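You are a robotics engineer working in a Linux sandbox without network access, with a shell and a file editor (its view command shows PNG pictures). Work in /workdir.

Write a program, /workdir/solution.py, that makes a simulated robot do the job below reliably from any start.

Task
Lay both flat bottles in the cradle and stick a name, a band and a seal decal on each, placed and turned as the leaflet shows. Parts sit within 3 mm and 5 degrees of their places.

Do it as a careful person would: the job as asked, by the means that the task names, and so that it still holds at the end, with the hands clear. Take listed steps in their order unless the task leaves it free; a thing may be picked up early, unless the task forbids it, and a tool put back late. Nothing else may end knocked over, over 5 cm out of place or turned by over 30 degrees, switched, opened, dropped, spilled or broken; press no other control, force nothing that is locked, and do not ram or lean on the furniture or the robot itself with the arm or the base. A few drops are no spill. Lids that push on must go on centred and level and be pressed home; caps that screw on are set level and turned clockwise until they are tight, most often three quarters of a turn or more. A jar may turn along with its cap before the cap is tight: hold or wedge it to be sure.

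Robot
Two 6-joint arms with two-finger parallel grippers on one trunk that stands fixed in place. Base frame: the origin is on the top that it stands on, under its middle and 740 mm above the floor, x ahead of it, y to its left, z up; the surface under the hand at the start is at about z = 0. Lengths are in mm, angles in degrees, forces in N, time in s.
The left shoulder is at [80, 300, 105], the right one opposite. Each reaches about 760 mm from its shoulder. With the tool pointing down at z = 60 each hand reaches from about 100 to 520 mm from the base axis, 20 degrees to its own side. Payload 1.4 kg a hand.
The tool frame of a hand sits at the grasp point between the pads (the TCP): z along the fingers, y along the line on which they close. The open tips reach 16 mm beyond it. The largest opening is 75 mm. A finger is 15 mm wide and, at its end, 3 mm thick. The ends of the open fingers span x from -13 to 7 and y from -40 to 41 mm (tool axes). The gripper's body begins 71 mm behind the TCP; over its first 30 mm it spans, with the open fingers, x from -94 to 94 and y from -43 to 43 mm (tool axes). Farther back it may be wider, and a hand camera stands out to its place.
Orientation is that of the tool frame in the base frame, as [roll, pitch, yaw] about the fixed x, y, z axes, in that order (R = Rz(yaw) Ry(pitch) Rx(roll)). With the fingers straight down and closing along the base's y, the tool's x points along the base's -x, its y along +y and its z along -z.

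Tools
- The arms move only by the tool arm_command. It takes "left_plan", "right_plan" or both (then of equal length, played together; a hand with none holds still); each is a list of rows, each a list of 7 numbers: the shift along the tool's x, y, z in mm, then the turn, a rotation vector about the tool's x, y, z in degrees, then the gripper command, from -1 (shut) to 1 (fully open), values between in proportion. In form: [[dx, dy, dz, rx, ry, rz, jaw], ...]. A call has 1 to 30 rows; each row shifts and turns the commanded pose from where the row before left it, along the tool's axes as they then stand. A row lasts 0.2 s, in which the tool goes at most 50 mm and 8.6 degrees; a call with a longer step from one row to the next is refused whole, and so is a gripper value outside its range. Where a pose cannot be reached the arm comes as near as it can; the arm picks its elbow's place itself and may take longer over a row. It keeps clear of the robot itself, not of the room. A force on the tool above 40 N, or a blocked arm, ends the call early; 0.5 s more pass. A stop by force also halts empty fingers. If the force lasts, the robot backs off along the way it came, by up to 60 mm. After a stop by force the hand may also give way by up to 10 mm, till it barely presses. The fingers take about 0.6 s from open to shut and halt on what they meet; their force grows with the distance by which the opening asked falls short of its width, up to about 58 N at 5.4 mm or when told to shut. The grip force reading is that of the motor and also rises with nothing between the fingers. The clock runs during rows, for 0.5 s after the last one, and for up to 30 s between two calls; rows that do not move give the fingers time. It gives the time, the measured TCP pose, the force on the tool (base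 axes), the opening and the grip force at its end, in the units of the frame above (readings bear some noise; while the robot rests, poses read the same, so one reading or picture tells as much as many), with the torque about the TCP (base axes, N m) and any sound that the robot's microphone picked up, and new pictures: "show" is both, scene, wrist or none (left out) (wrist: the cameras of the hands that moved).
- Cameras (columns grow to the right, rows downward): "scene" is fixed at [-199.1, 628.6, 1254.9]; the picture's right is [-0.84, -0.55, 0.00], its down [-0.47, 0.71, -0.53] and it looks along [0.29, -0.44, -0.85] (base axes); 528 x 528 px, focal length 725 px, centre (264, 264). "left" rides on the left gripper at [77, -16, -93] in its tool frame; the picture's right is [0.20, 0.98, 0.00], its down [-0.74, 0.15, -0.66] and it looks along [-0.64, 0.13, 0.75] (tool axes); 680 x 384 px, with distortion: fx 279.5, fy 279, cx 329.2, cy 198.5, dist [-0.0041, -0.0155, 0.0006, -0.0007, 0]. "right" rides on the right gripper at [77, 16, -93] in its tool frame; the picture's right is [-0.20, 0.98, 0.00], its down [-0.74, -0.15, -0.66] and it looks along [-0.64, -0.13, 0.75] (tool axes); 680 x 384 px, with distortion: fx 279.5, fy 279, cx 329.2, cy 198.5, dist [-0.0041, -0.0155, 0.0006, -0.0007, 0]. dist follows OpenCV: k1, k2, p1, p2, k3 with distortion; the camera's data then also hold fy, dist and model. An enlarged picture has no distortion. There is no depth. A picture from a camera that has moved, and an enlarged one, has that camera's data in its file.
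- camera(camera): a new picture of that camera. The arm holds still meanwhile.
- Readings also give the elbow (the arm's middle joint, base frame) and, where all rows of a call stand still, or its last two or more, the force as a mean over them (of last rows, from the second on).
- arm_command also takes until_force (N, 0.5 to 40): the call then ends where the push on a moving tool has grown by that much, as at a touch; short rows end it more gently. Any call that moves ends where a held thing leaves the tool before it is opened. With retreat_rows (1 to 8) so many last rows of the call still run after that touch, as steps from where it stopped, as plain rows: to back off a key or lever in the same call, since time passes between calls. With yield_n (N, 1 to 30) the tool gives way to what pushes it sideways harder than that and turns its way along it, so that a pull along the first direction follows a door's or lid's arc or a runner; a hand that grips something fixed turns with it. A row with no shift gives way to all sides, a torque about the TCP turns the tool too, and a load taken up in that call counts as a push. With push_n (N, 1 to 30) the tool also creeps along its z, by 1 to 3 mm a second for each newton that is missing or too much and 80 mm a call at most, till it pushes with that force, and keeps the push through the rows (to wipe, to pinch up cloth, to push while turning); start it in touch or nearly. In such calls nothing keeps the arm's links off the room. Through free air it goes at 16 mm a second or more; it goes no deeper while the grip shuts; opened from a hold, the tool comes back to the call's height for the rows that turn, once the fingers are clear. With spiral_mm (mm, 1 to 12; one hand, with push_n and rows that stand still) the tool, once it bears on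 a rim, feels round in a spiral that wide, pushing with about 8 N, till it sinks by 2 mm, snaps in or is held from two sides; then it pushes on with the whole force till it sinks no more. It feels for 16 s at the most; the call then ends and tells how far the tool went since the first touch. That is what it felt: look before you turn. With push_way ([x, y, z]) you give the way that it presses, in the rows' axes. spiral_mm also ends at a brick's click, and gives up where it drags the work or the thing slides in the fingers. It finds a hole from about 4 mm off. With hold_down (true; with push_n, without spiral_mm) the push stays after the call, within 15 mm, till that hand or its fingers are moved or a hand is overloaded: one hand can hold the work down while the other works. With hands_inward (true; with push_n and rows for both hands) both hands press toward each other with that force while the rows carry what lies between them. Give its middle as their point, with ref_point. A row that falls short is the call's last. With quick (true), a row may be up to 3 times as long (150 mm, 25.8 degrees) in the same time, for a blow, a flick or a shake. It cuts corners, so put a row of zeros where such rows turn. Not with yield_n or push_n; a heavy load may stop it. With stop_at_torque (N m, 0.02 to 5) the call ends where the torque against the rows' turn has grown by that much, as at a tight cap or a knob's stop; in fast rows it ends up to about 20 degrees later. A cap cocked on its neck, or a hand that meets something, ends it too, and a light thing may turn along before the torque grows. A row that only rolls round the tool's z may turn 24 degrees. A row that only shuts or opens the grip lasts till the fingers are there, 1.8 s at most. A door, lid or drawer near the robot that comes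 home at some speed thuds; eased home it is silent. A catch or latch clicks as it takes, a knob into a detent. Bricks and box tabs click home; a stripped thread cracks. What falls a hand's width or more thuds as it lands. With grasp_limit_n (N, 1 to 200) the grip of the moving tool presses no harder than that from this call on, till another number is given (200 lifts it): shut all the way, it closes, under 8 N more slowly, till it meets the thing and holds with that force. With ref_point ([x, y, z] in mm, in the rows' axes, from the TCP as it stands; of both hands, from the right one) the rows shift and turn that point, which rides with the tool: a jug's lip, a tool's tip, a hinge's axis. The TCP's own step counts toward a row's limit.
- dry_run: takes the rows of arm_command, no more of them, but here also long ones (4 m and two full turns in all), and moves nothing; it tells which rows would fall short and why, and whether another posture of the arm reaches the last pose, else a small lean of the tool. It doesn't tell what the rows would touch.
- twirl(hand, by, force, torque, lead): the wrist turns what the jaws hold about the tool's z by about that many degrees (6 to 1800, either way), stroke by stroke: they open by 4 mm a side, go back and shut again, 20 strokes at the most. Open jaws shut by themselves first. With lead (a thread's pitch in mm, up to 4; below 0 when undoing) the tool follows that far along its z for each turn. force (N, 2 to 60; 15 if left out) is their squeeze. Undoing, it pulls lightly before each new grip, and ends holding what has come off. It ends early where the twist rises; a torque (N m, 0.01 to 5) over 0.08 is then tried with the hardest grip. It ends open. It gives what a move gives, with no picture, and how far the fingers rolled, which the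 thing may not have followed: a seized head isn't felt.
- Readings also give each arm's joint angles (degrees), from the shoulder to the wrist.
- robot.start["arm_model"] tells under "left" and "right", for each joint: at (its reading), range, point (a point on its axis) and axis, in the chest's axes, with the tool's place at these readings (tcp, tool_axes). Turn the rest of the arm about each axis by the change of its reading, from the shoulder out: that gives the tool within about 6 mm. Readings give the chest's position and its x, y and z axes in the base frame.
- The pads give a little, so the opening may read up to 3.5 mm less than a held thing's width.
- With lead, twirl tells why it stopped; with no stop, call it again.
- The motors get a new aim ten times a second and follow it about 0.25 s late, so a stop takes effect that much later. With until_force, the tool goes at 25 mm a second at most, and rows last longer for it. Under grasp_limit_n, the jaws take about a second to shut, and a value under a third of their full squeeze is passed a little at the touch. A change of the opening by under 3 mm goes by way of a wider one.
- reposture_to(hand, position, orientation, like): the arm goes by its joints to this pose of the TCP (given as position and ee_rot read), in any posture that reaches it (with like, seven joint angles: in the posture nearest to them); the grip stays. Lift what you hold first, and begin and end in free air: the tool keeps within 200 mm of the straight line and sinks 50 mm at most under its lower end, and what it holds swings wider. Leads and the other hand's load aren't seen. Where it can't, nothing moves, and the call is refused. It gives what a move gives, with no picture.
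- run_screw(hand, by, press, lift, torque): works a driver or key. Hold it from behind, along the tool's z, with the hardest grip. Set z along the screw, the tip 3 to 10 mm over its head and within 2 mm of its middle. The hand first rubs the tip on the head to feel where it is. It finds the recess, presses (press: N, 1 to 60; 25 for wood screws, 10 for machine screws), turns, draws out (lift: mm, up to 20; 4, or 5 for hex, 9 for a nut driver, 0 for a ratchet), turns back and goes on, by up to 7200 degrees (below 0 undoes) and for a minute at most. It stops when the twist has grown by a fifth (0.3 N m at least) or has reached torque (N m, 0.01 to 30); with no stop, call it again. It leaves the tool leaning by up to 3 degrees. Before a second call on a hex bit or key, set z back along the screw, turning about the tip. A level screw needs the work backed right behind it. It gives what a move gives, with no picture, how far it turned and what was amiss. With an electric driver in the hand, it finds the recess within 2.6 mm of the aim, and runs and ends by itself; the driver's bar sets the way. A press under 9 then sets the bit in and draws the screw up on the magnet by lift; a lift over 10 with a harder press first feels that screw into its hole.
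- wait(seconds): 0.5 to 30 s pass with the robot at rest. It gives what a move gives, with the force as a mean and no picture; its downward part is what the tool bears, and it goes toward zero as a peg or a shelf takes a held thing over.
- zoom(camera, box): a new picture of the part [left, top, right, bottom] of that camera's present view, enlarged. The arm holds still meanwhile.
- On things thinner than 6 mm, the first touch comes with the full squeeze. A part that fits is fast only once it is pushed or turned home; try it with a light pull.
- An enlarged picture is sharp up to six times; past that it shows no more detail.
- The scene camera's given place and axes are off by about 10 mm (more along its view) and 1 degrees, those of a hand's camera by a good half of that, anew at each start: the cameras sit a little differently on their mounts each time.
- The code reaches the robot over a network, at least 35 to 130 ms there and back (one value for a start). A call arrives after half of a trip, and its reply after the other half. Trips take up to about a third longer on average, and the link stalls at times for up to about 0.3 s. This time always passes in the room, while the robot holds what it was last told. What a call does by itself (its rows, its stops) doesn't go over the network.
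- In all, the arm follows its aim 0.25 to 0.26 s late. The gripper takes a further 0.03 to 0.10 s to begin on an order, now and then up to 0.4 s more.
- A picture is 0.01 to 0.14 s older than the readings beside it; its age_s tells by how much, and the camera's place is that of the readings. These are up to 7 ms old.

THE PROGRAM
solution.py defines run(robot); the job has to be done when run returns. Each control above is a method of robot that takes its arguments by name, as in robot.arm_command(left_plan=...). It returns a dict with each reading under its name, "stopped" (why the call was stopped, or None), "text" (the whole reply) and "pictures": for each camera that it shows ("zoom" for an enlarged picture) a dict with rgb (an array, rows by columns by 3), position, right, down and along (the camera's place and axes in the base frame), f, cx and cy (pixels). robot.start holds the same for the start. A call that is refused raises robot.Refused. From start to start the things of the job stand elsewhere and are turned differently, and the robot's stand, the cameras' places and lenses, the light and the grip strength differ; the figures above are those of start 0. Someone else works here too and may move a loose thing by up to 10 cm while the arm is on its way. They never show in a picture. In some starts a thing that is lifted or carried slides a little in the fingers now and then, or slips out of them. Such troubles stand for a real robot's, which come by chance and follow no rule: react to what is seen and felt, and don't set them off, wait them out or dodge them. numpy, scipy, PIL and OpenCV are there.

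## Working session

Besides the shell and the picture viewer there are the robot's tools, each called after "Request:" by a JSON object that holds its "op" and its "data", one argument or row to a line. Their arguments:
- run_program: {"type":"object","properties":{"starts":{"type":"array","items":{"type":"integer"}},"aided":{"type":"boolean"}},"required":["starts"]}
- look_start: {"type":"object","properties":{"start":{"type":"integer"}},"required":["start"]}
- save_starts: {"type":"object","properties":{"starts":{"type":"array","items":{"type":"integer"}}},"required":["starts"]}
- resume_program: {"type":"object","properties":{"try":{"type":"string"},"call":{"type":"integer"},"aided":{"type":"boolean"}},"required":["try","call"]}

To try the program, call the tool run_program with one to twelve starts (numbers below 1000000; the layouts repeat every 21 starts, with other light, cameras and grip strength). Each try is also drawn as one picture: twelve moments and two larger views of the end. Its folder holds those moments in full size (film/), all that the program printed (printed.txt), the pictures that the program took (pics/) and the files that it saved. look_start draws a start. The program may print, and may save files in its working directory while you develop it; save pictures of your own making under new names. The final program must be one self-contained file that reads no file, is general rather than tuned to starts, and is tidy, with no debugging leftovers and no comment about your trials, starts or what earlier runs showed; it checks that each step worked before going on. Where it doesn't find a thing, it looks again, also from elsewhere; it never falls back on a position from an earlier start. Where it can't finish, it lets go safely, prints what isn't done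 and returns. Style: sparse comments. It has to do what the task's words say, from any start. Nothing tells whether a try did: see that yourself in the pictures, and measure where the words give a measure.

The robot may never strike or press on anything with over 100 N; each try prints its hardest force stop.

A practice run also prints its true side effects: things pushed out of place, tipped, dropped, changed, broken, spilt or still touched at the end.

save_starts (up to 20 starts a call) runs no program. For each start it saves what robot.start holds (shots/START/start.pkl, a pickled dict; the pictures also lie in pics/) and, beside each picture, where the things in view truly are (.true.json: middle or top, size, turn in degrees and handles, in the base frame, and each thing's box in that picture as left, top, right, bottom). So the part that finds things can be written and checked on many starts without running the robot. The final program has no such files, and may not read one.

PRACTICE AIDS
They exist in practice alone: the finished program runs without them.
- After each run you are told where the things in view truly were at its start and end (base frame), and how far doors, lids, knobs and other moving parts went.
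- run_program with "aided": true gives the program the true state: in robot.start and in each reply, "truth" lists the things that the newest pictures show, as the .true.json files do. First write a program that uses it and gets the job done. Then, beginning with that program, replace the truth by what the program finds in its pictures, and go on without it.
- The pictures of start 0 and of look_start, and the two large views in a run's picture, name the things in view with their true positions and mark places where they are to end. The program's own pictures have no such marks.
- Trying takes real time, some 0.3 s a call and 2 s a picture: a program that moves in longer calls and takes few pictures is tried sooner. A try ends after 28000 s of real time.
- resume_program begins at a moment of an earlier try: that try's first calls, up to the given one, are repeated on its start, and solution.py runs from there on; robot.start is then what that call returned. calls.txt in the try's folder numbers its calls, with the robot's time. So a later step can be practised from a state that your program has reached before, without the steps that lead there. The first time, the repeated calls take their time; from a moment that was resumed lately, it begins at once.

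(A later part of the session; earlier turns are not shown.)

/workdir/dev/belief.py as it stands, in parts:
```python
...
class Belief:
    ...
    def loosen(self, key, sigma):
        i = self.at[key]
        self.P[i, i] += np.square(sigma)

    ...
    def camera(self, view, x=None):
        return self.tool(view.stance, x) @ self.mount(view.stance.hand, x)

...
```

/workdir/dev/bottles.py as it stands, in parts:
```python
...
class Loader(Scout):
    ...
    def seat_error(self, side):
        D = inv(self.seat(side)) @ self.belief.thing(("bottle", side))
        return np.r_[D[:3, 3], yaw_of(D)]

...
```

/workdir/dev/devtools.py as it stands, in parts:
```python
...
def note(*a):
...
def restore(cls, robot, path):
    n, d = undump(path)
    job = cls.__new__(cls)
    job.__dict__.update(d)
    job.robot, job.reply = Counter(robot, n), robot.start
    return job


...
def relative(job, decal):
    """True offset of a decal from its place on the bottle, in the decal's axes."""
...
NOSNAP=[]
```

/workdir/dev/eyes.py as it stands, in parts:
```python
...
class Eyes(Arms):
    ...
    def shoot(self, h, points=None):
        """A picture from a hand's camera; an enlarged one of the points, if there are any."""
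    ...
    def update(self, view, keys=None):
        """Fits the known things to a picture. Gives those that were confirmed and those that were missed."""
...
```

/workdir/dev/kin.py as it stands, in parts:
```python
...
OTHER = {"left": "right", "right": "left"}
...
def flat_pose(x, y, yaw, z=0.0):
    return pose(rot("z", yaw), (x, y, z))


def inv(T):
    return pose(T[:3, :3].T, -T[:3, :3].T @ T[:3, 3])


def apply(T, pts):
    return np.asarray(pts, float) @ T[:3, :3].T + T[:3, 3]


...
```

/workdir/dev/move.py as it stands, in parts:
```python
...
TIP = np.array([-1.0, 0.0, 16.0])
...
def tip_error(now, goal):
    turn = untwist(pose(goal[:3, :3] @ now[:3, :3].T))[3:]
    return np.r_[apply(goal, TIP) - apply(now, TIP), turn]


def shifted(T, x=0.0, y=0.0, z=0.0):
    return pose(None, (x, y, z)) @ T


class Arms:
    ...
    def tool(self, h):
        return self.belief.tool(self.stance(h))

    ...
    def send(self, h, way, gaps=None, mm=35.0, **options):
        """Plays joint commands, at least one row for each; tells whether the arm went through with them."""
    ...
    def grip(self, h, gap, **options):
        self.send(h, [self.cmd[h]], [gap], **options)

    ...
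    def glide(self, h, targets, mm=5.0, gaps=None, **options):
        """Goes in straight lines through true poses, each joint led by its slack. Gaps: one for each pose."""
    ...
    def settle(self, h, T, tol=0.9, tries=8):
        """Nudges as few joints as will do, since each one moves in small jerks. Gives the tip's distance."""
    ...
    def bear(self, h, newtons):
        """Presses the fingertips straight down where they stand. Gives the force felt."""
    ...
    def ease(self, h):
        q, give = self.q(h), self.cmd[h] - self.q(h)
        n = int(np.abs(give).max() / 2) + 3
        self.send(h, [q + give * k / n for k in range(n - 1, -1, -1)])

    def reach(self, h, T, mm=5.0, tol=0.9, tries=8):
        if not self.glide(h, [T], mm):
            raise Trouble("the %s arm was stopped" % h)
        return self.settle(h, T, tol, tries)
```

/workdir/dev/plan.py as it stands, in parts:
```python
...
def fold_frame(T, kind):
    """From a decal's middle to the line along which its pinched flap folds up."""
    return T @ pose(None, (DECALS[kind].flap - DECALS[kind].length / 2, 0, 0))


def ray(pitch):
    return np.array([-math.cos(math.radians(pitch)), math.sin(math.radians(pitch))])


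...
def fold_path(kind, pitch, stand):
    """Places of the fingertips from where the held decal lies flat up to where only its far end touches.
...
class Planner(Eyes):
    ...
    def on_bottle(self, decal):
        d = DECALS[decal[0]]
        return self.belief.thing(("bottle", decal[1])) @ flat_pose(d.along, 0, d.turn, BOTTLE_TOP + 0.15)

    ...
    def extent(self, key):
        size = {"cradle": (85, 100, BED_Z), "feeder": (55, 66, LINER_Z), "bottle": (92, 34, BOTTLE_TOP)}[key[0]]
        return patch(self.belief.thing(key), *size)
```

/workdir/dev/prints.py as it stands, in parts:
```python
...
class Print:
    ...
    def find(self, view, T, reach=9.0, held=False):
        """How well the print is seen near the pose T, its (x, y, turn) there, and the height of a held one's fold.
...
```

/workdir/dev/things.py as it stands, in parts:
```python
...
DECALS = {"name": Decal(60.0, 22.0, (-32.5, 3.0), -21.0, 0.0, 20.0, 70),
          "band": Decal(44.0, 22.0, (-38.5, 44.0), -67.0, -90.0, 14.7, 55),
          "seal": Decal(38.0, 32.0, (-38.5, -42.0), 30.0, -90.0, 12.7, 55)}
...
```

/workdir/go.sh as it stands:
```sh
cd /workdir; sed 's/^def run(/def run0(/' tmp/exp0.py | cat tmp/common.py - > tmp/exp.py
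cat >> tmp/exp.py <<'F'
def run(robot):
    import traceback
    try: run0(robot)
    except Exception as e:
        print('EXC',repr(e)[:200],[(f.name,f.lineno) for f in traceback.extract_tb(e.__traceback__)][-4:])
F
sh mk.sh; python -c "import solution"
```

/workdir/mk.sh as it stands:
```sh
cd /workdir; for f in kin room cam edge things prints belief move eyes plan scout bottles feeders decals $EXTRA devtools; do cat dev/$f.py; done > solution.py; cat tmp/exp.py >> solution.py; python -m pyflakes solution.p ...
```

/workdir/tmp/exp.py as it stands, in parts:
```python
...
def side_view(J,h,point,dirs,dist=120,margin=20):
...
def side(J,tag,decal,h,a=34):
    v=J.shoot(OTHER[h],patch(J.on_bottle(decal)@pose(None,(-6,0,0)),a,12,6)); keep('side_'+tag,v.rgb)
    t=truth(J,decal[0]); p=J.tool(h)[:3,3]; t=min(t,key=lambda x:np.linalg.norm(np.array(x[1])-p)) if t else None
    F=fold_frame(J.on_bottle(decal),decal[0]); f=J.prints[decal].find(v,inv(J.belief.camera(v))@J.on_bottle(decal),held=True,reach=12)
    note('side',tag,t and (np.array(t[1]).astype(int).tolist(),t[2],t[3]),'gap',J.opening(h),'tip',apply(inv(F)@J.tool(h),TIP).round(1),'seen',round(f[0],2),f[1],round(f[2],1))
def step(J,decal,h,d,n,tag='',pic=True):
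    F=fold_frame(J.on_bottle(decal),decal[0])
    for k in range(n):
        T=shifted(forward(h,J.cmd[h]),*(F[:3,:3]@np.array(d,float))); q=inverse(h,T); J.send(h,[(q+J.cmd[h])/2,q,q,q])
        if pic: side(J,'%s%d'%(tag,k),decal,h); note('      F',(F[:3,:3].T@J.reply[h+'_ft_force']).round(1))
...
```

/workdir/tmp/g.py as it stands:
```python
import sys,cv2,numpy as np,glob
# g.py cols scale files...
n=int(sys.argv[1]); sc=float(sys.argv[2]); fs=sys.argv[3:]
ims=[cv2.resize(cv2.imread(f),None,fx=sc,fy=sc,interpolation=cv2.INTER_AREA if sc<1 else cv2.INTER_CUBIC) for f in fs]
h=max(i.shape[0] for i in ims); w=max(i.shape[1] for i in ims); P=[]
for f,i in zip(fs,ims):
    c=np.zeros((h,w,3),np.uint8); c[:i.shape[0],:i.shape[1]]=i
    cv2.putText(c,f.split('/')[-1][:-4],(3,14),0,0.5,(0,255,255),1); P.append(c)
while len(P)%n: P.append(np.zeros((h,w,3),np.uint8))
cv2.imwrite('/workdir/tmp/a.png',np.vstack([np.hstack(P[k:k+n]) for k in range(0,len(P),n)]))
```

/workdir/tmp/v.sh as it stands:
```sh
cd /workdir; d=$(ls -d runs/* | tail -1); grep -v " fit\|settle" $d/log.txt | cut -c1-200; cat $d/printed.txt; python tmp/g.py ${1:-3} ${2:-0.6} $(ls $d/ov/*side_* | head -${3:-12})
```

```bash
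cd /workdir; sh tmp/v.sh 3 0.66 12
```

```text
907 side view 51.46552345458847 [ 158.08 -123.36   57.87]
909 let go [-3.64  4.31] 7.9 37 9 [-7.09  1.42] [[-7.1, 1.4], [-7.1, 1.4], [-7.1, 1.4], [-16.7, 1.4]]
910 side down ([201, -130, 65], -90.0, 0) gap 0.3 tip [-2.5  0.   4.3] seen 0.91 [ 0.2  -1.96  0.17] -0.1
912 side open ([201, -129, 64], -90.0, 8) gap 8.8 tip [-2.3  0.1  4.6] seen 0.88 [ 0.41 -1.63  0.18] 1.9
914 side s1 ([201, -129, 64], -90.0, 8) gap 8.8 tip [-2.3  0.1  4.6] seen 0.89 [ 0.17 -1.61  0.14] 1.9
916 side s2 ([201, -129, 63], -90.0, 11) gap 8.8 tip [-4.  -0.9  4.4] seen 0.82 [ 0.25 -1.57  0.08] 2.6
918 side s3 ([201, -128, 61], -90.0, 3) gap 8.8 tip [-8.  -0.7  4.1] seen 0.93 [ 0.08 -1.8  -0.04] 1.0
920 side s4 ([201, -128, 60], -90.0, 0) gap 8.8 tip [-9.7 -0.8  4.6] seen 0.91 [ 0.15 -1.86  0.02] 0.0
921 side off ([201, -128, 60], -90.0, 0) gap 8.8 tip [-9.7 -0.8  4.6] seen 0.91 [ 0.15 -1.88  0.06] -0.0
923 side s5 ([201, -128, 60], -90.0, 0) gap 8.8 tip [-11.8  -0.7   4.1] seen 0.91 [ 0.2  -2.    0.07] 0.0
925 side s6 ([201, -128, 60], -90.0, 0) gap 8.8 tip [-12.3  -0.9   7. ] seen 0.91 [-0.09 -1.87  0.05] 0.0
927 side s7 ([201, -128, 60], -90.0, 0) gap 8.8 tip [-14.8  -0.8   7.3] seen 0.91 [-0.05 -1.91  0.07] 0.0
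929 side s8 ([201, -128, 60], -90.0, 0) gap 8.8 tip [-15.8   0.4  10.1] seen 0.92 [-0.01 -1.75  0.03] 0.1
931 side s9 ([201, -128, 60], -90.0, 0) gap 8.8 tip [-15.5   0.5  13.4] seen 0.92 [ 0.02 -1.79  0.  ] 0.1
```

View /workdir/tmp/a.png

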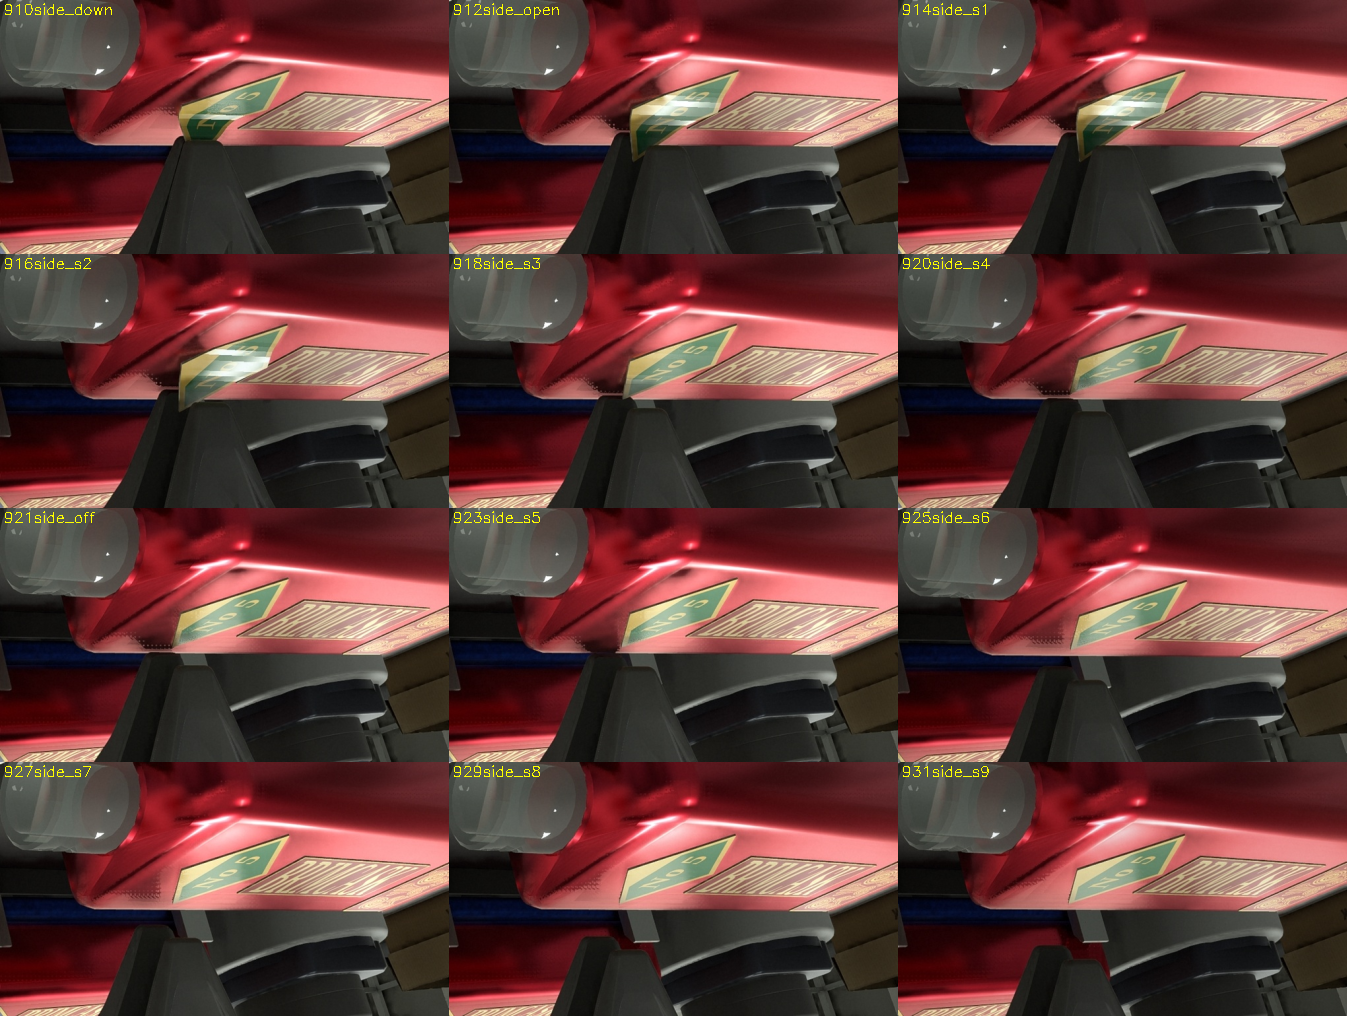

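```bash
cd /workdir && cat > tmp/exp0.py <<'EOF'
def run(robot):
    J=restore(Dev,robot,'/workdir/runs/075_start3/letgo_907.pkl')
    NOSNAP.append(1)
    decal,pinch,place,height=J.extra; h=pinch.hand
    side_view(J,h,J.on_bottle(decal)[:3,3]+(0,8,4),[(1,0,0.15),(-1,0,0.15),(1,-0.4,0.2)],120)
    A={a[0]:a[2] for a in map(eval,open('/workdir/runs/075_start3/args.txt')) if 907<a[0]<911}
    def play(rows,tag):
        J.reply=J.robot.arm_command(left_plan=rows); side(J,tag,decal,h)
    play(A[908]['left_plan'],'open')
    R=A[909]['left_plan']
    play(R,'all')
    R=A[910]['left_plan']
    play(R[:2],'u1'); play(R[2:3],'u2'); play(R[3:5],'u3'); play(R[5:],'u4')
EOF
sh go.sh
```

```text
(no output)
```

Request:
{"op": "resume_program", "data": {
  "try": "075_start3",
  "call": 907,
  "aided": true
}}

```text
start 3: the program ran to its end; ended at 1485 s after 14 calls; force stops 0; side effects: none; picture: runs/078_start3/film.png
truly, at the start (base frame, mm): flat red bottle middle [280.0, 294.0, 17.0], turned -98.0 degrees; band decal middle [129.0, 201.0, 75.0], turned 9.0 degrees; name decal middle [142.0, 161.0, 75.0], turned -81.0 degrees; blue seal decal middle [143.0, 116.0, 75.0], turned 9.0 degrees; flat red bottle middle [299.0, -386.0, 17.0], turned -103.0 degrees; band decal middle [274.0, -153.0, 75.0], turned -24.0 degrees; name decal middle [263.0, -193.0, 75.0], turned -114.0 degrees; green seal decal middle [239.0, -231.0, 75.0], turned -24.0 degrees; decal feeder middle [291.0, -209.0, 38.0], turned -114.0 degrees; name decal carton middle [560.0, -390.0, 35.0], turned -87.0 degrees; decal feeder middle [174.0, 163.0, 38.0], turned -81.0 degrees; decal squeegee middle [315.0, -60.0, 30.0], turned -90.0 degrees; leaflet middle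 [502.0, -46.0, 133.0], turned -86.0 degrees; seal decal carton middle [550.0, -565.0, 35.0], turned -95.0 degrees
truly, at the end (base frame, mm): flat red bottle middle [167.0, 9.0, 43.0], turned -90.0 degrees; band decal middle [99.0, 9.0, 60.0], turned -90.0 degrees; name decal middle [147.0, 9.0, 60.0], turned -90.0 degrees; blue seal decal middle [197.0, 8.0, 60.0], turned -90.0 degrees; flat red bottle middle [172.0, -127.0, 43.0], turned -90.0 degrees; band decal middle [104.0, -127.0, 60.0], turned -90.0 degrees; name decal middle [152.0, -127.0, 60.0], turned -90.0 degrees; green seal decal middle [201.0, -128.0, 61.0], turned -90.0 degrees; decal squeegee middle [315.0, -60.0, 30.0], turned -90.0 degrees; decal feeder middle [319.0, -234.0, 38.0], turned -126.0 degrees; leaflet middle [502.0, -46.0, 133.0], turned -86.0 degrees; decal feeder middle [280.0, 155.0, 38.0], turned -126.0 degrees; name decal carton middle [560.0, -390.0, 35.0], turned -87.0 degrees
```

```bash
cd /workdir; sh tmp/v.sh 3 0.66 12
```

```text
907 side view 51.46552345458847 [ 158.08 -123.36   57.87]
911 side open ([201, -129, 64], -90.0, 14) gap 8.8 tip [-2.3  0.1  4.6] seen 0.88 [ 0.02 -2.83  0.29] 3.3
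913 side all ([201, -128, 61], -90.0, 1) gap 8.8 tip [-9.4  1.5  4.3] seen 0.92 [ 0.1  -2.27 -0.2 ] 0.5
915 side u1 ([201, -128, 61], -90.0, 1) gap 8.8 tip [-15.7  -0.    4. ] seen 0.91 [ 0.09 -2.26 -0.19] 0.5
917 side u2 ([201, -128, 61], -90.0, 1) gap 8.8 tip [-16.3   0.2   6.7] seen 0.91 [ 0.12 -2.3  -0.12] 0.5
919 side u3 ([201, -128, 61], -90.0, 1) gap 8.8 tip [-15.1   0.4  12.6] seen 0.92 [-0.05 -2.59 -0.17] 0.5
921 side u4 ([201, -128, 61], -90.0, 1) gap 8.8 tip [-14.6   0.4  26.4] seen 0.92 [-0.05 -2.65 -0.11] 0.3
```

View /workdir/tmp/a.png

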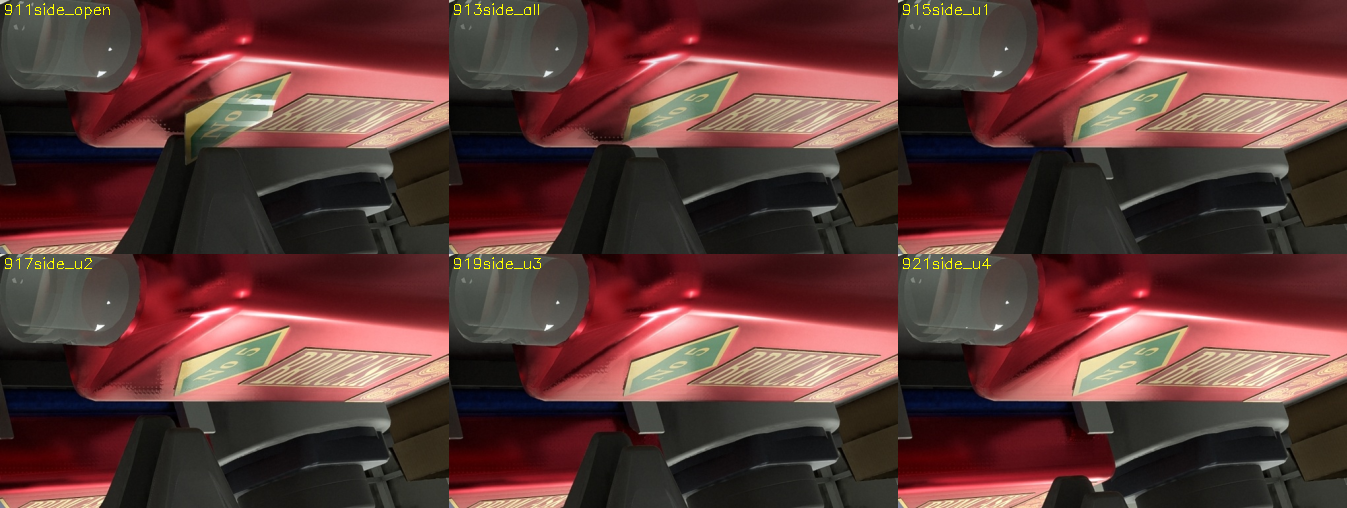

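```bash
cd /workdir && echo 0 > tmp/variant; cat > tmp/exp0.py <<'EOF'
def run(robot):
    J=restore(Dev,robot,'/workdir/runs/075_start3/letgo_907.pkl')
    NOSNAP.append(1)
    decal,pinch,place,height=J.extra; h=pinch.hand
    side_view(J,h,J.on_bottle(decal)[:3,3]+(0,8,4),[(1,0,0.15),(-1,0,0.15),(1,-0.4,0.2)],120)
    side(J,'start',decal,h)
    J.bear(h,12); side(J,'bear12',decal,h); J.ease(h); side(J,'eased',decal,h)
    for k in range(3): step(J,decal,h,(0,0,2),1,'up%d_'%k)
    for k in range(3): step(J,decal,h,(0,0,2),1,'upp%d_'%k)
EOF
sh go.sh
```

```text
(no output)
```

Request:
{"op": "resume_program", "data": {
  "try": "075_start3",
  "call": 907,
  "aided": true
}}

```text
start 3: the program ran to its end; ended at 1491 s after 19 calls; force stops 0; side effects: dc seal is still touched; picture: runs/079_start3/film.png
truly, at the start (base frame, mm): flat red bottle middle [280.0, 294.0, 17.0], turned -98.0 degrees; band decal middle [129.0, 201.0, 75.0], turned 9.0 degrees; name decal middle [142.0, 161.0, 75.0], turned -81.0 degrees; blue seal decal middle [143.0, 116.0, 75.0], turned 9.0 degrees; flat red bottle middle [299.0, -386.0, 17.0], turned -103.0 degrees; band decal middle [274.0, -153.0, 75.0], turned -24.0 degrees; name decal middle [263.0, -193.0, 75.0], turned -114.0 degrees; green seal decal middle [239.0, -231.0, 75.0], turned -24.0 degrees; decal feeder middle [291.0, -209.0, 38.0], turned -114.0 degrees; name decal carton middle [560.0, -390.0, 35.0], turned -87.0 degrees; decal feeder middle [174.0, 163.0, 38.0], turned -81.0 degrees; decal squeegee middle [315.0, -60.0, 30.0], turned -90.0 degrees; leaflet middle [502.0, -46.0, 133.0], turned -86.0 degrees; seal decal carton middle [550.0, -565.0, 35.0], turned -95.0 degrees
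truly, at the end (base frame, mm): flat red bottle middle [167.0, 9.0, 43.0], turned -90.0 degrees; band decal middle [99.0, 9.0, 60.0], turned -90.0 degrees; name decal middle [147.0, 9.0, 60.0], turned -90.0 degrees; blue seal decal middle [197.0, 8.0, 60.0], turned -90.0 degrees; flat red bottle middle [172.0, -127.0, 43.0], turned -90.0 degrees; band decal middle [104.0, -126.0, 60.0], turned -90.0 degrees; name decal middle [152.0, -127.0, 60.0], turned -90.0 degrees; green seal decal middle [201.0, -130.0, 67.0], turned -90.0 degrees; decal squeegee middle [315.0, -60.0, 30.0], turned -90.0 degrees; decal feeder middle [319.0, -234.0, 38.0], turned -126.0 degrees; leaflet middle [502.0, -46.0, 133.0], turned -86.0 degrees; decal feeder middle [280.0, 155.0, 38.0], turned -126.0 degrees; name decal carton middle [560.0, -390.0, 35.0], turned -87.0 degrees
```

```bash
cd /workdir; sh tmp/v.sh 3 0.66 12
```

```text
907 side view 51.46552345458847 [ 158.08 -123.36   57.87]
910 side start ([201, -130, 65], -90.0, 0) gap 0.3 tip [-2.5  0.   4.3] seen 0.91 [ 0.22 -1.99  0.24] -0.1
911   bear [0.6, -2.2, 11.1] [-3.   4.  -6.6  1.2  0.5 -0.1]
912 side bear12 ([201, -130, 64], -90.0, 0) gap 1.8 tip [-6.1 -3.8 -1.9] seen 0.91 [ 0.08 -1.91 -0.09] -0.0
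914 side eased ([201, -130, 65], -90.0, 0) gap 0.3 tip [-1.7 -1.2  3.2] seen 0.9 [-0.04 -2.27  0.17] -0.1
916 side up0_0 ([201, -130, 65], -90.0, 0) gap 0.3 tip [-2.1 -1.6  2.5] seen 0.9 [-0.06 -2.45  0.26] -0.1
916       F [-0.1  0.1  0.3]
918 side up1_0 ([201, -130, 65], -90.0, 0) gap 0.3 tip [-2.1 -1.3  3.1] seen 0.9 [-0.11 -2.49  0.22] 0.0
918       F [-0.   0.4 -1.1]
920 side up2_0 ([201, -130, 65], -90.0, 1) gap 0.3 tip [-2.1 -1.6  3.2] seen 0.91 [-0.02 -2.16  0.25] 0.3
920       F [ 0.4  0.6 -0.6]
922 side upp0_0 ([201, -130, 66], -90.0, 7) gap 0.3 tip [-1.9 -1.6  4.6] seen 0.88 [-0.23 -2.15  0.18] 1.6
922       F [ 0.6  0.5 -0.4]
924 side upp1_0 ([201, -131, 66], -90.0, 12) gap 0.3 tip [-2.  -1.8  5.4] seen 0.89 [-0.16 -2.13  0.01] 2.6
924       F [ 1.5  0.4 -0.6]
926 side upp2_0 ([201, -130, 67], -90.0, 14) gap 0.3 tip [-2.2 -1.7  5.8] seen 0.88 [-0.73 -2.7  -0.05] 3.0
926       F [ 1.4  0.7 -0.9]
```

View /workdir/tmp/a.png

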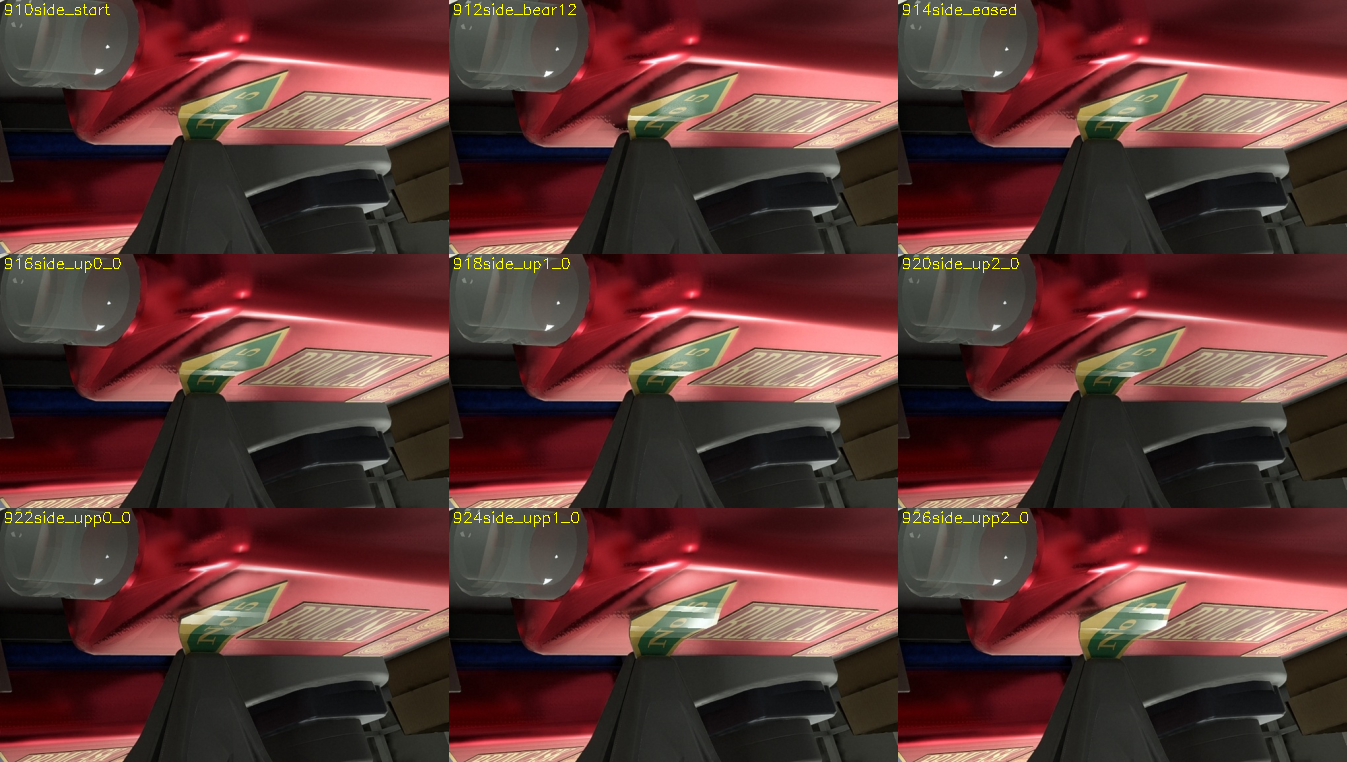

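```bash
cd /workdir && for d in runs/061_* runs/075_*; do echo $d $(ls $d/pics | grep -c png) pics $(wc -l < $d/calls.txt) calls; stat -c '%y %n' $d/bottles.pkl $d/feeders.pkl $d/log.txt $d/film.png | cut -c12-19,36-; done; grep -c "zoom\|camera" runs/075_start11/calls.txt
```

```text
runs/061_start11 229 pics 960 calls
23:57:31 runs/061_start11/bottles.pkl
00:01:19 runs/061_start11/feeders.pkl
00:14:50 runs/061_start11/log.txt
00:00:00 runs/061_start11/film.png
runs/061_start3 470 pics 2299 calls
23:58:13 runs/061_start3/bottles.pkl
00:01:17 runs/061_start3/feeders.pkl
00:37:09 runs/061_start3/log.txt
00:00:00 runs/061_start3/film.png
runs/061_start4 195 pics 762 calls
23:57:00 runs/061_start4/bottles.pkl
23:58:24 runs/061_start4/feeders.pkl
00:09:51 runs/061_start4/log.txt
00:00:00 runs/061_start4/film.png
runs/061_start8 217 pics 842 calls
23:57:23 runs/061_start8/bottles.pkl
00:00:42 runs/061_start8/feeders.pkl
00:12:48 runs/061_start8/log.txt
00:00:00 runs/061_start8/film.png
runs/075_start11 216 pics 938 calls
01:53:24 runs/075_start11/bottles.pkl
01:58:08 runs/075_start11/feeders.pkl
02:14:00 runs/075_start11/log.txt
00:00:00 runs/075_start11/film.png
runs/075_start2 528 pics 2253 calls
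01:53:37 runs/075_start2/bottles.pkl
01:55:23 runs/075_start2/feeders.pkl
02:30:46 runs/075_start2/log.txt
00:00:00 runs/075_start2/film.png
runs/075_start3 231 pics 1030 calls
01:52:51 runs/075_start3/bottles.pkl
01:58:35 runs/075_start3/feeders.pkl
02:16:23 runs/075_start3/log.txt
00:00:00 runs/075_start3/film.png
213
```

```bash
cd /workdir && cat > tmp/exp0.py <<'EOF'
def run(robot):
    J=restore(Dev,robot,'/workdir/runs/075_start3/letgo_907.pkl')
    NOSNAP.append(1)
    decal,pinch,place,height=J.extra; h=pinch.hand
    side_view(J,h,J.on_bottle(decal)[:3,3]+(0,0,8),[(1,0,0.15),(-1,0,0.15)],130)
    arc=fold_path('seal',pinch.lay,3.99); note(np.array(arc))
    T=J.tool(h); F=fold_frame(J.on_bottle(decal),'seal')
    def at(tip): d=tip-arc[0]; return shifted(T,*F[:3,:3]@(d[0],0,d[1]))
    for k in (1,2,3,4,5,4,3,2,1,0,2,3):
        J.reach(h,at(arc[k]),2.5,0.8,3); side(J,'arc%d'%k,decal,h)
EOF
sh go.sh
```

```text
(no output)
```

Request:
{"op": "resume_program", "data": {
  "try": "075_start3",
  "call": 907,
  "aided": true
}}

```text
start 3: the program ran to its end; ended at 1527 s after 61 calls; force stops 0; side effects: dc seal is still touched; picture: runs/080_start3/film.png
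truly, at the start (base frame, mm): flat red bottle middle [280.0, 294.0, 17.0], turned -98.0 degrees; band decal middle [129.0, 201.0, 75.0], turned 9.0 degrees; name decal middle [142.0, 161.0, 75.0], turned -81.0 degrees; blue seal decal middle [143.0, 116.0, 75.0], turned 9.0 degrees; flat red bottle middle [299.0, -386.0, 17.0], turned -103.0 degrees; band decal middle [274.0, -153.0, 75.0], turned -24.0 degrees; name decal middle [263.0, -193.0, 75.0], turned -114.0 degrees; green seal decal middle [239.0, -231.0, 75.0], turned -24.0 degrees; decal feeder middle [291.0, -209.0, 38.0], turned -114.0 degrees; name decal carton middle [560.0, -390.0, 35.0], turned -87.0 degrees; decal feeder middle [174.0, 163.0, 38.0], turned -81.0 degrees; decal squeegee middle [315.0, -60.0, 30.0], turned -90.0 degrees; leaflet middle [502.0, -46.0, 133.0], turned -86.0 degrees; seal decal carton middle [550.0, -565.0, 35.0], turned -95.0 degrees
truly, at the end (base frame, mm): flat red bottle middle [167.0, 9.0, 43.0], turned -90.0 degrees; band decal middle [99.0, 9.0, 60.0], turned -90.0 degrees; name decal middle [147.0, 9.0, 60.0], turned -90.0 degrees; blue seal decal middle [197.0, 8.0, 60.0], turned -90.0 degrees; flat red bottle middle [172.0, -127.0, 43.0], turned -90.0 degrees; band decal middle [105.0, -127.0, 60.0], turned -90.0 degrees; name decal middle [153.0, -127.0, 60.0], turned -90.0 degrees; green seal decal middle [202.0, -133.0, 72.0], turned -90.0 degrees; decal squeegee middle [315.0, -60.0, 30.0], turned -90.0 degrees; decal feeder middle [319.0, -234.0, 38.0], turned -126.0 degrees; decal feeder middle [280.0, 155.0, 38.0], turned -126.0 degrees; leaflet middle [502.0, -46.0, 133.0], turned -86.0 degrees; name decal carton middle [560.0, -390.0, 35.0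], turned -87.0 degrees
```

```bash
cd /workdir; sh tmp/v.sh 3 0.66 12
```

```text
907 side view 51.67871229892641 [-143.74  -68.08   48.6 ]
909 [[-2.56  3.06]
 [-2.03  6.7 ]
 [-0.39 13.07]
 [ 2.89 16.57]
 [ 7.21 19.75]
 [12.51 22.51]]
914 side arc1 ([201, -131, 67], -90.0, 13) gap 0.3 tip [-2.2 -1.1  6.4] seen 0.96 [ 2.32 -0.65 -0.48] 2.8
919 side arc2 ([203, -132, 70], -90.0, 30) gap 0.3 tip [-0.4  1.6 14.1] seen 0.3 [  5.83   2.09 -14.76] 0.3
924 side arc3 ([203, -134, 73], -90.0, 43) gap 0.3 tip [ 4.5 -0.1 20.2] seen 0.41 [-6.08  4.45  9.22] 0.6
929 side arc4 ([203, -136, 74], -90.0, 46) gap 0.3 tip [ 6.8 -0.1 21.8] seen 0.42 [-7.71  9.74  3.54] 0.4
933 side arc5 ([203, -141, 76], -90.0, 50) gap 0.3 tip [12.6  0.3 24.1] seen 0.41 [ 0.56 12.17 -2.58] 0.3
938 side arc4 ([201, -138, 73], -90.0, 42) gap 0.3 tip [ 7.7 -0.8 19.4] seen 0.41 [ 0.47 -0.76 10.27] 0.8
943 side arc3 ([202, -134, 72], -90.0, 35) gap 0.3 tip [ 3.7 -1.  16.9] seen 0.37 [ 1.56 -5.08 25.21] 1.2
948 side arc2 ([202, -133, 71], -90.0, 31) gap 0.3 tip [ 1.4 -0.2 15.1] seen 0.3 [  6.46   2.01 -15.72] 0.6
953 side arc1 ([201, -131, 68], -90.0, 15) gap 0.3 tip [-1.2 -0.6  9.4] seen 0.62 [  1.99   5.92 -16.01] 2.0
958 side arc0 ([201, -131, 66], -90.0, 3) gap 0.3 tip [-1.8  0.1  5.5] seen 0.54 [ 0.9   5.08 -7.66] -0.3
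963 side arc2 ([202, -131, 71], -90.0, 31) gap 0.3 tip [ 0.1 -0.8 14.9] seen 0.3 [  5.1    1.41 -14.74] 0.5
968 side arc3 ([202, -133, 72], -90.0, 38) gap 0.3 tip [ 2.4 -0.8 18.5] seen 0.42 [-2.39 -2.37 17.39] 1.1
```

View /workdir/tmp/a.png

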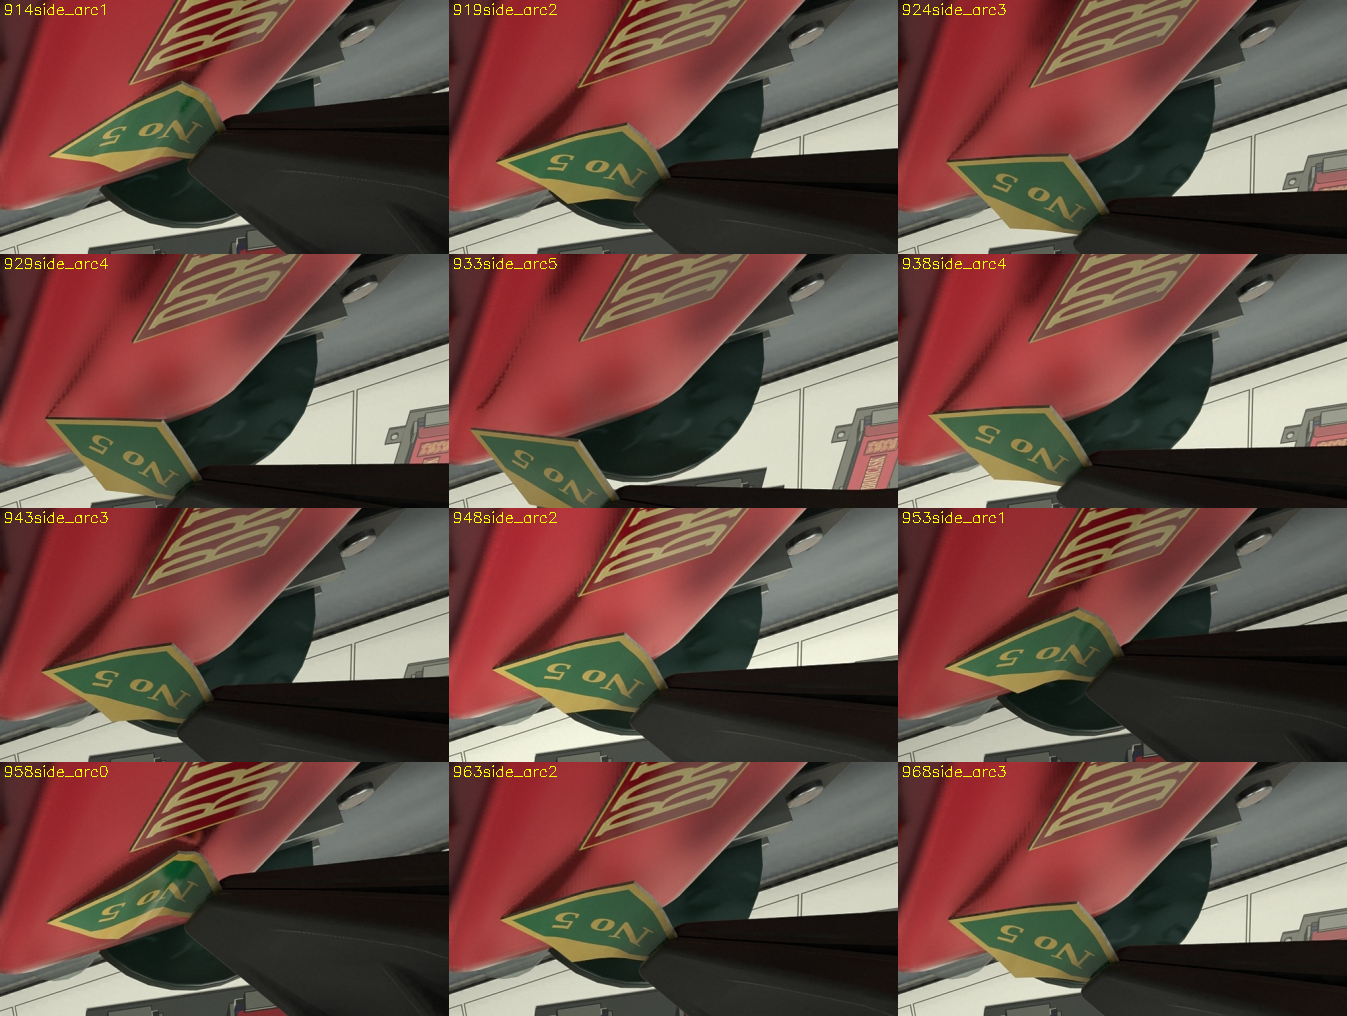

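```bash
cd /workdir && cat > tmp/bench.py <<'EOF'
def bench(J,decal,pinch,variants,n):
    h,kind,pitch=pinch.hand,decal[0],pinch.lay; eye=OTHER[h]; flap=DECALS[kind].flap
    def look():
        key=("bottle",decal[1]); J.belief.loosen(key,(2,.4,.4)); v=J.shoot(eye,J.extent(key)); J.update(v,[key])
        f=J.prints[decal].find(v,inv(J.belief.camera(v))@J.on_bottle(decal),held=True,reach=11); r=relative(J,decal)
        return f,'%.2f (%4.1f %4.1f) h%4.1f %s'%(f[0],f[1][0],f[1][1],f[2],r and r[2:])
    def fold(f): return fold_frame(J.on_bottle(decal)@flat_pose(*f[1]),kind)
    for k in range(n):
        f,s0=look()
        if f[0]<0.5: note('lost',s0); return
        F=fold(f); T=J.tool(h); tip=apply(inv(F)@T,TIP)[[0,2]]; stand=float(np.clip((tip-(0,max(f[2],0)))@ray(pitch),3,flap-3))
        arc=fold_path(kind,pitch,stand); R=F[:3,:3]
        def at(p,c=np.zeros(3)): d=p-arc[0]; return shifted(T,*R@(d[0]+c[0],c[1],d[1]))
        c=-np.r_[f[1][:2],0]
        J.glide(h,[at(p*(0.6,1)+(0.4*arc[0][0],0)) for p in arc[1:]]+[at(arc[-1]*(0.6,1)+(0,5))],3)
        J.reach(h,at(arc[-1]+(0,4),c),4,1,3); J.glide(h,[at(p,c) for p in arc[:1:-1]],2.5); J.settle(h,at(arc[2],c),0.7,4)
        J.glide(h,[at(arc[1],c),at(arc[0]+(0,0.5),c)],2)
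        for _ in range(3):
            if J.bear(h,5)>3: break
        J.ease(h); f,s1=look(); T0=J.tool(h); tip=apply(inv(fold(f))@T0,TIP)[[0,2]]
        V=variants[k%len(variants)]
        if V==0: J.grip(h,9)
        if V==1: J.bear(h,4); J.grip(h,9); J.ease(h)
        if V==2: J.send(h,[J.cmd[h]]*6,[3,3,6,6,9,9])
        if V==3: J.grip(h,13)
        g,s2=look()
        J.glide(h,[shifted(J.tool(h),*R@(-3.5,0,0))],1); moved=(R.T@tip_error(T0,J.tool(h))[:3]).round(1)
        e,s3=look()
        note('TRIAL V%d'%V,'tip',tip.round(1),'seat %.1f'%J.seat_error(decal[1])[0],'|',s1,'|',s2,'|',s3,moved,'FAIL'*(abs(e[1][0]-f[1][0])>1.2))
        back=shifted(T0,*R@(e[1][0]-g[1][0]+0,0,0.5)) if 0 else shifted(T0,z=0.5)
        J.reach(h,back,1.5,0.8,3); J.grip(h,0,grasp_limit_n=6); J.grip(h,0,grasp_limit_n=200)
EOF
cat tmp/bench.py > tmp/exp0.py; cat >> tmp/exp0.py <<'EOF'
def run(robot):
    J=restore(Dev,robot,'/workdir/runs/075_start3/letgo_907.pkl')
    NOSNAP.append(1)
    decal,pinch,place,height=J.extra; h=pinch.hand
    bench(J,decal,pinch,[0,1,2,3],20)
EOF
sh go.sh
```

```text
(no output)
```

Request:
{"op": "resume_program", "data": {
  "try": "075_start3",
  "call": 907,
  "aided": true
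}}

```text
start 3: the program ran to its end; ended at 1491 s after 19 calls; force stops 0; side effects: dc bottle is still touched; dc seal is still touched; picture: runs/081_start3/film.png
truly, at the start (base frame, mm): flat red bottle middle [280.0, 294.0, 17.0], turned -98.0 degrees; band decal middle [129.0, 201.0, 75.0], turned 9.0 degrees; name decal middle [142.0, 161.0, 75.0], turned -81.0 degrees; blue seal decal middle [143.0, 116.0, 75.0], turned 9.0 degrees; flat red bottle middle [299.0, -386.0, 17.0], turned -103.0 degrees; band decal middle [274.0, -153.0, 75.0], turned -24.0 degrees; name decal middle [263.0, -193.0, 75.0], turned -114.0 degrees; green seal decal middle [239.0, -231.0, 75.0], turned -24.0 degrees; decal feeder middle [291.0, -209.0, 38.0], turned -114.0 degrees; name decal carton middle [560.0, -390.0, 35.0], turned -87.0 degrees; decal feeder middle [174.0, 163.0, 38.0], turned -81.0 degrees; decal squeegee middle [315.0, -60.0, 30.0], turned -90.0 degrees; leaflet middle [502.0, -46.0, 133.0], turned -86.0 degrees; seal decal carton middle [550.0, -565.0, 35.0], turned -95.0 degrees
truly, at the end (base frame, mm): flat red bottle middle [167.0, 9.0, 43.0], turned -90.0 degrees; band decal middle [99.0, 9.0, 60.0], turned -90.0 degrees; name decal middle [147.0, 9.0, 60.0], turned -90.0 degrees; blue seal decal middle [197.0, 8.0, 60.0], turned -90.0 degrees; flat red bottle middle [173.0, -127.0, 43.0], turned -90.0 degrees; band decal middle [105.0, -127.0, 60.0], turned -90.0 degrees; name decal middle [153.0, -127.0, 60.0], turned -90.0 degrees; green seal decal middle [202.0, -128.0, 63.0], turned -90.0 degrees; decal squeegee middle [315.0, -60.0, 30.0], turned -90.0 degrees; decal feeder middle [319.0, -234.0, 38.0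], turned -126.0 degrees; decal feeder middle [280.0, 155.0, 38.0], turned -126.0 degrees; leaflet middle [502.0, -46.0, 133.0], turned -86.0 degrees; name decal carton middle [560.0, -390.0, 35.0], turned -87.0 degrees
EXC TypeError("can't multiply sequence by non-int of type 'numpy.bool'") [('run', 2390), ('run0', 2387), ('bench', 2380)]
```

```bash
cd /workdir; d=$(ls -d runs/* | tail -1); grep "TRIAL\|lost" $d/log.txt; cat $d/printed.txt
```

```text
EXC TypeError("can't multiply sequence by non-int of type 'numpy.bool'") [('run', 2390), ('run0', 2387), ('bench', 2380)]
```

```bash
cd /workdir && sed -i "s/'FAIL'\*(abs/'FAIL'*int(abs/" tmp/bench.py tmp/exp0.py; sh go.sh
```

```text
(no output)
```

Request:
{"op": "resume_program", "data": {
  "try": "075_start3",
  "call": 907,
  "aided": true
}}

```text
start 3: the program ran to its end; ended at 1993 s after 415 calls; force stops 0; side effects: none; picture: runs/082_start3/film.png
truly, at the start (base frame, mm): flat red bottle middle [280.0, 294.0, 17.0], turned -98.0 degrees; band decal middle [129.0, 201.0, 75.0], turned 9.0 degrees; name decal middle [142.0, 161.0, 75.0], turned -81.0 degrees; blue seal decal middle [143.0, 116.0, 75.0], turned 9.0 degrees; flat red bottle middle [299.0, -386.0, 17.0], turned -103.0 degrees; band decal middle [274.0, -153.0, 75.0], turned -24.0 degrees; name decal middle [263.0, -193.0, 75.0], turned -114.0 degrees; green seal decal middle [239.0, -231.0, 75.0], turned -24.0 degrees; decal feeder middle [291.0, -209.0, 38.0], turned -114.0 degrees; name decal carton middle [560.0, -390.0, 35.0], turned -87.0 degrees; decal feeder middle [174.0, 163.0, 38.0], turned -81.0 degrees; decal squeegee middle [315.0, -60.0, 30.0], turned -90.0 degrees; leaflet middle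 [502.0, -46.0, 133.0], turned -86.0 degrees; seal decal carton middle [550.0, -565.0, 35.0], turned -95.0 degrees
truly, at the end (base frame, mm): flat red bottle middle [169.0, 9.0, 43.0], turned -90.0 degrees; band decal middle [101.0, 9.0, 60.0], turned -90.0 degrees; name decal middle [149.0, 9.0, 60.0], turned -90.0 degrees; blue seal decal middle [199.0, 8.0, 60.0], turned -90.0 degrees; flat red bottle middle [173.0, -128.0, 43.0], turned -90.0 degrees; band decal middle [105.0, -128.0, 60.0], turned -90.0 degrees; name decal middle [153.0, -128.0, 60.0], turned -90.0 degrees; green seal decal middle [204.0, -137.0, 60.0], turned -88.0 degrees; decal feeder middle [280.0, 155.0, 38.0], turned -126.0 degrees; decal feeder middle [319.0, -234.0, 38.0], turned -126.0 degrees; decal squeegee middle [315.0, -60.0, 30.0], turned -90.0 degrees; leaflet middle [502.0, -46.0, 133.0], turned -86.0 degrees; name decal carton middle [560.0, -390.0, 35.0], turned -87.0 degrees
EXC Trouble('a pose is out of reach') [('run', 2390), ('run0', 2387), ('bench', 2368), ('glide', 910)]
```

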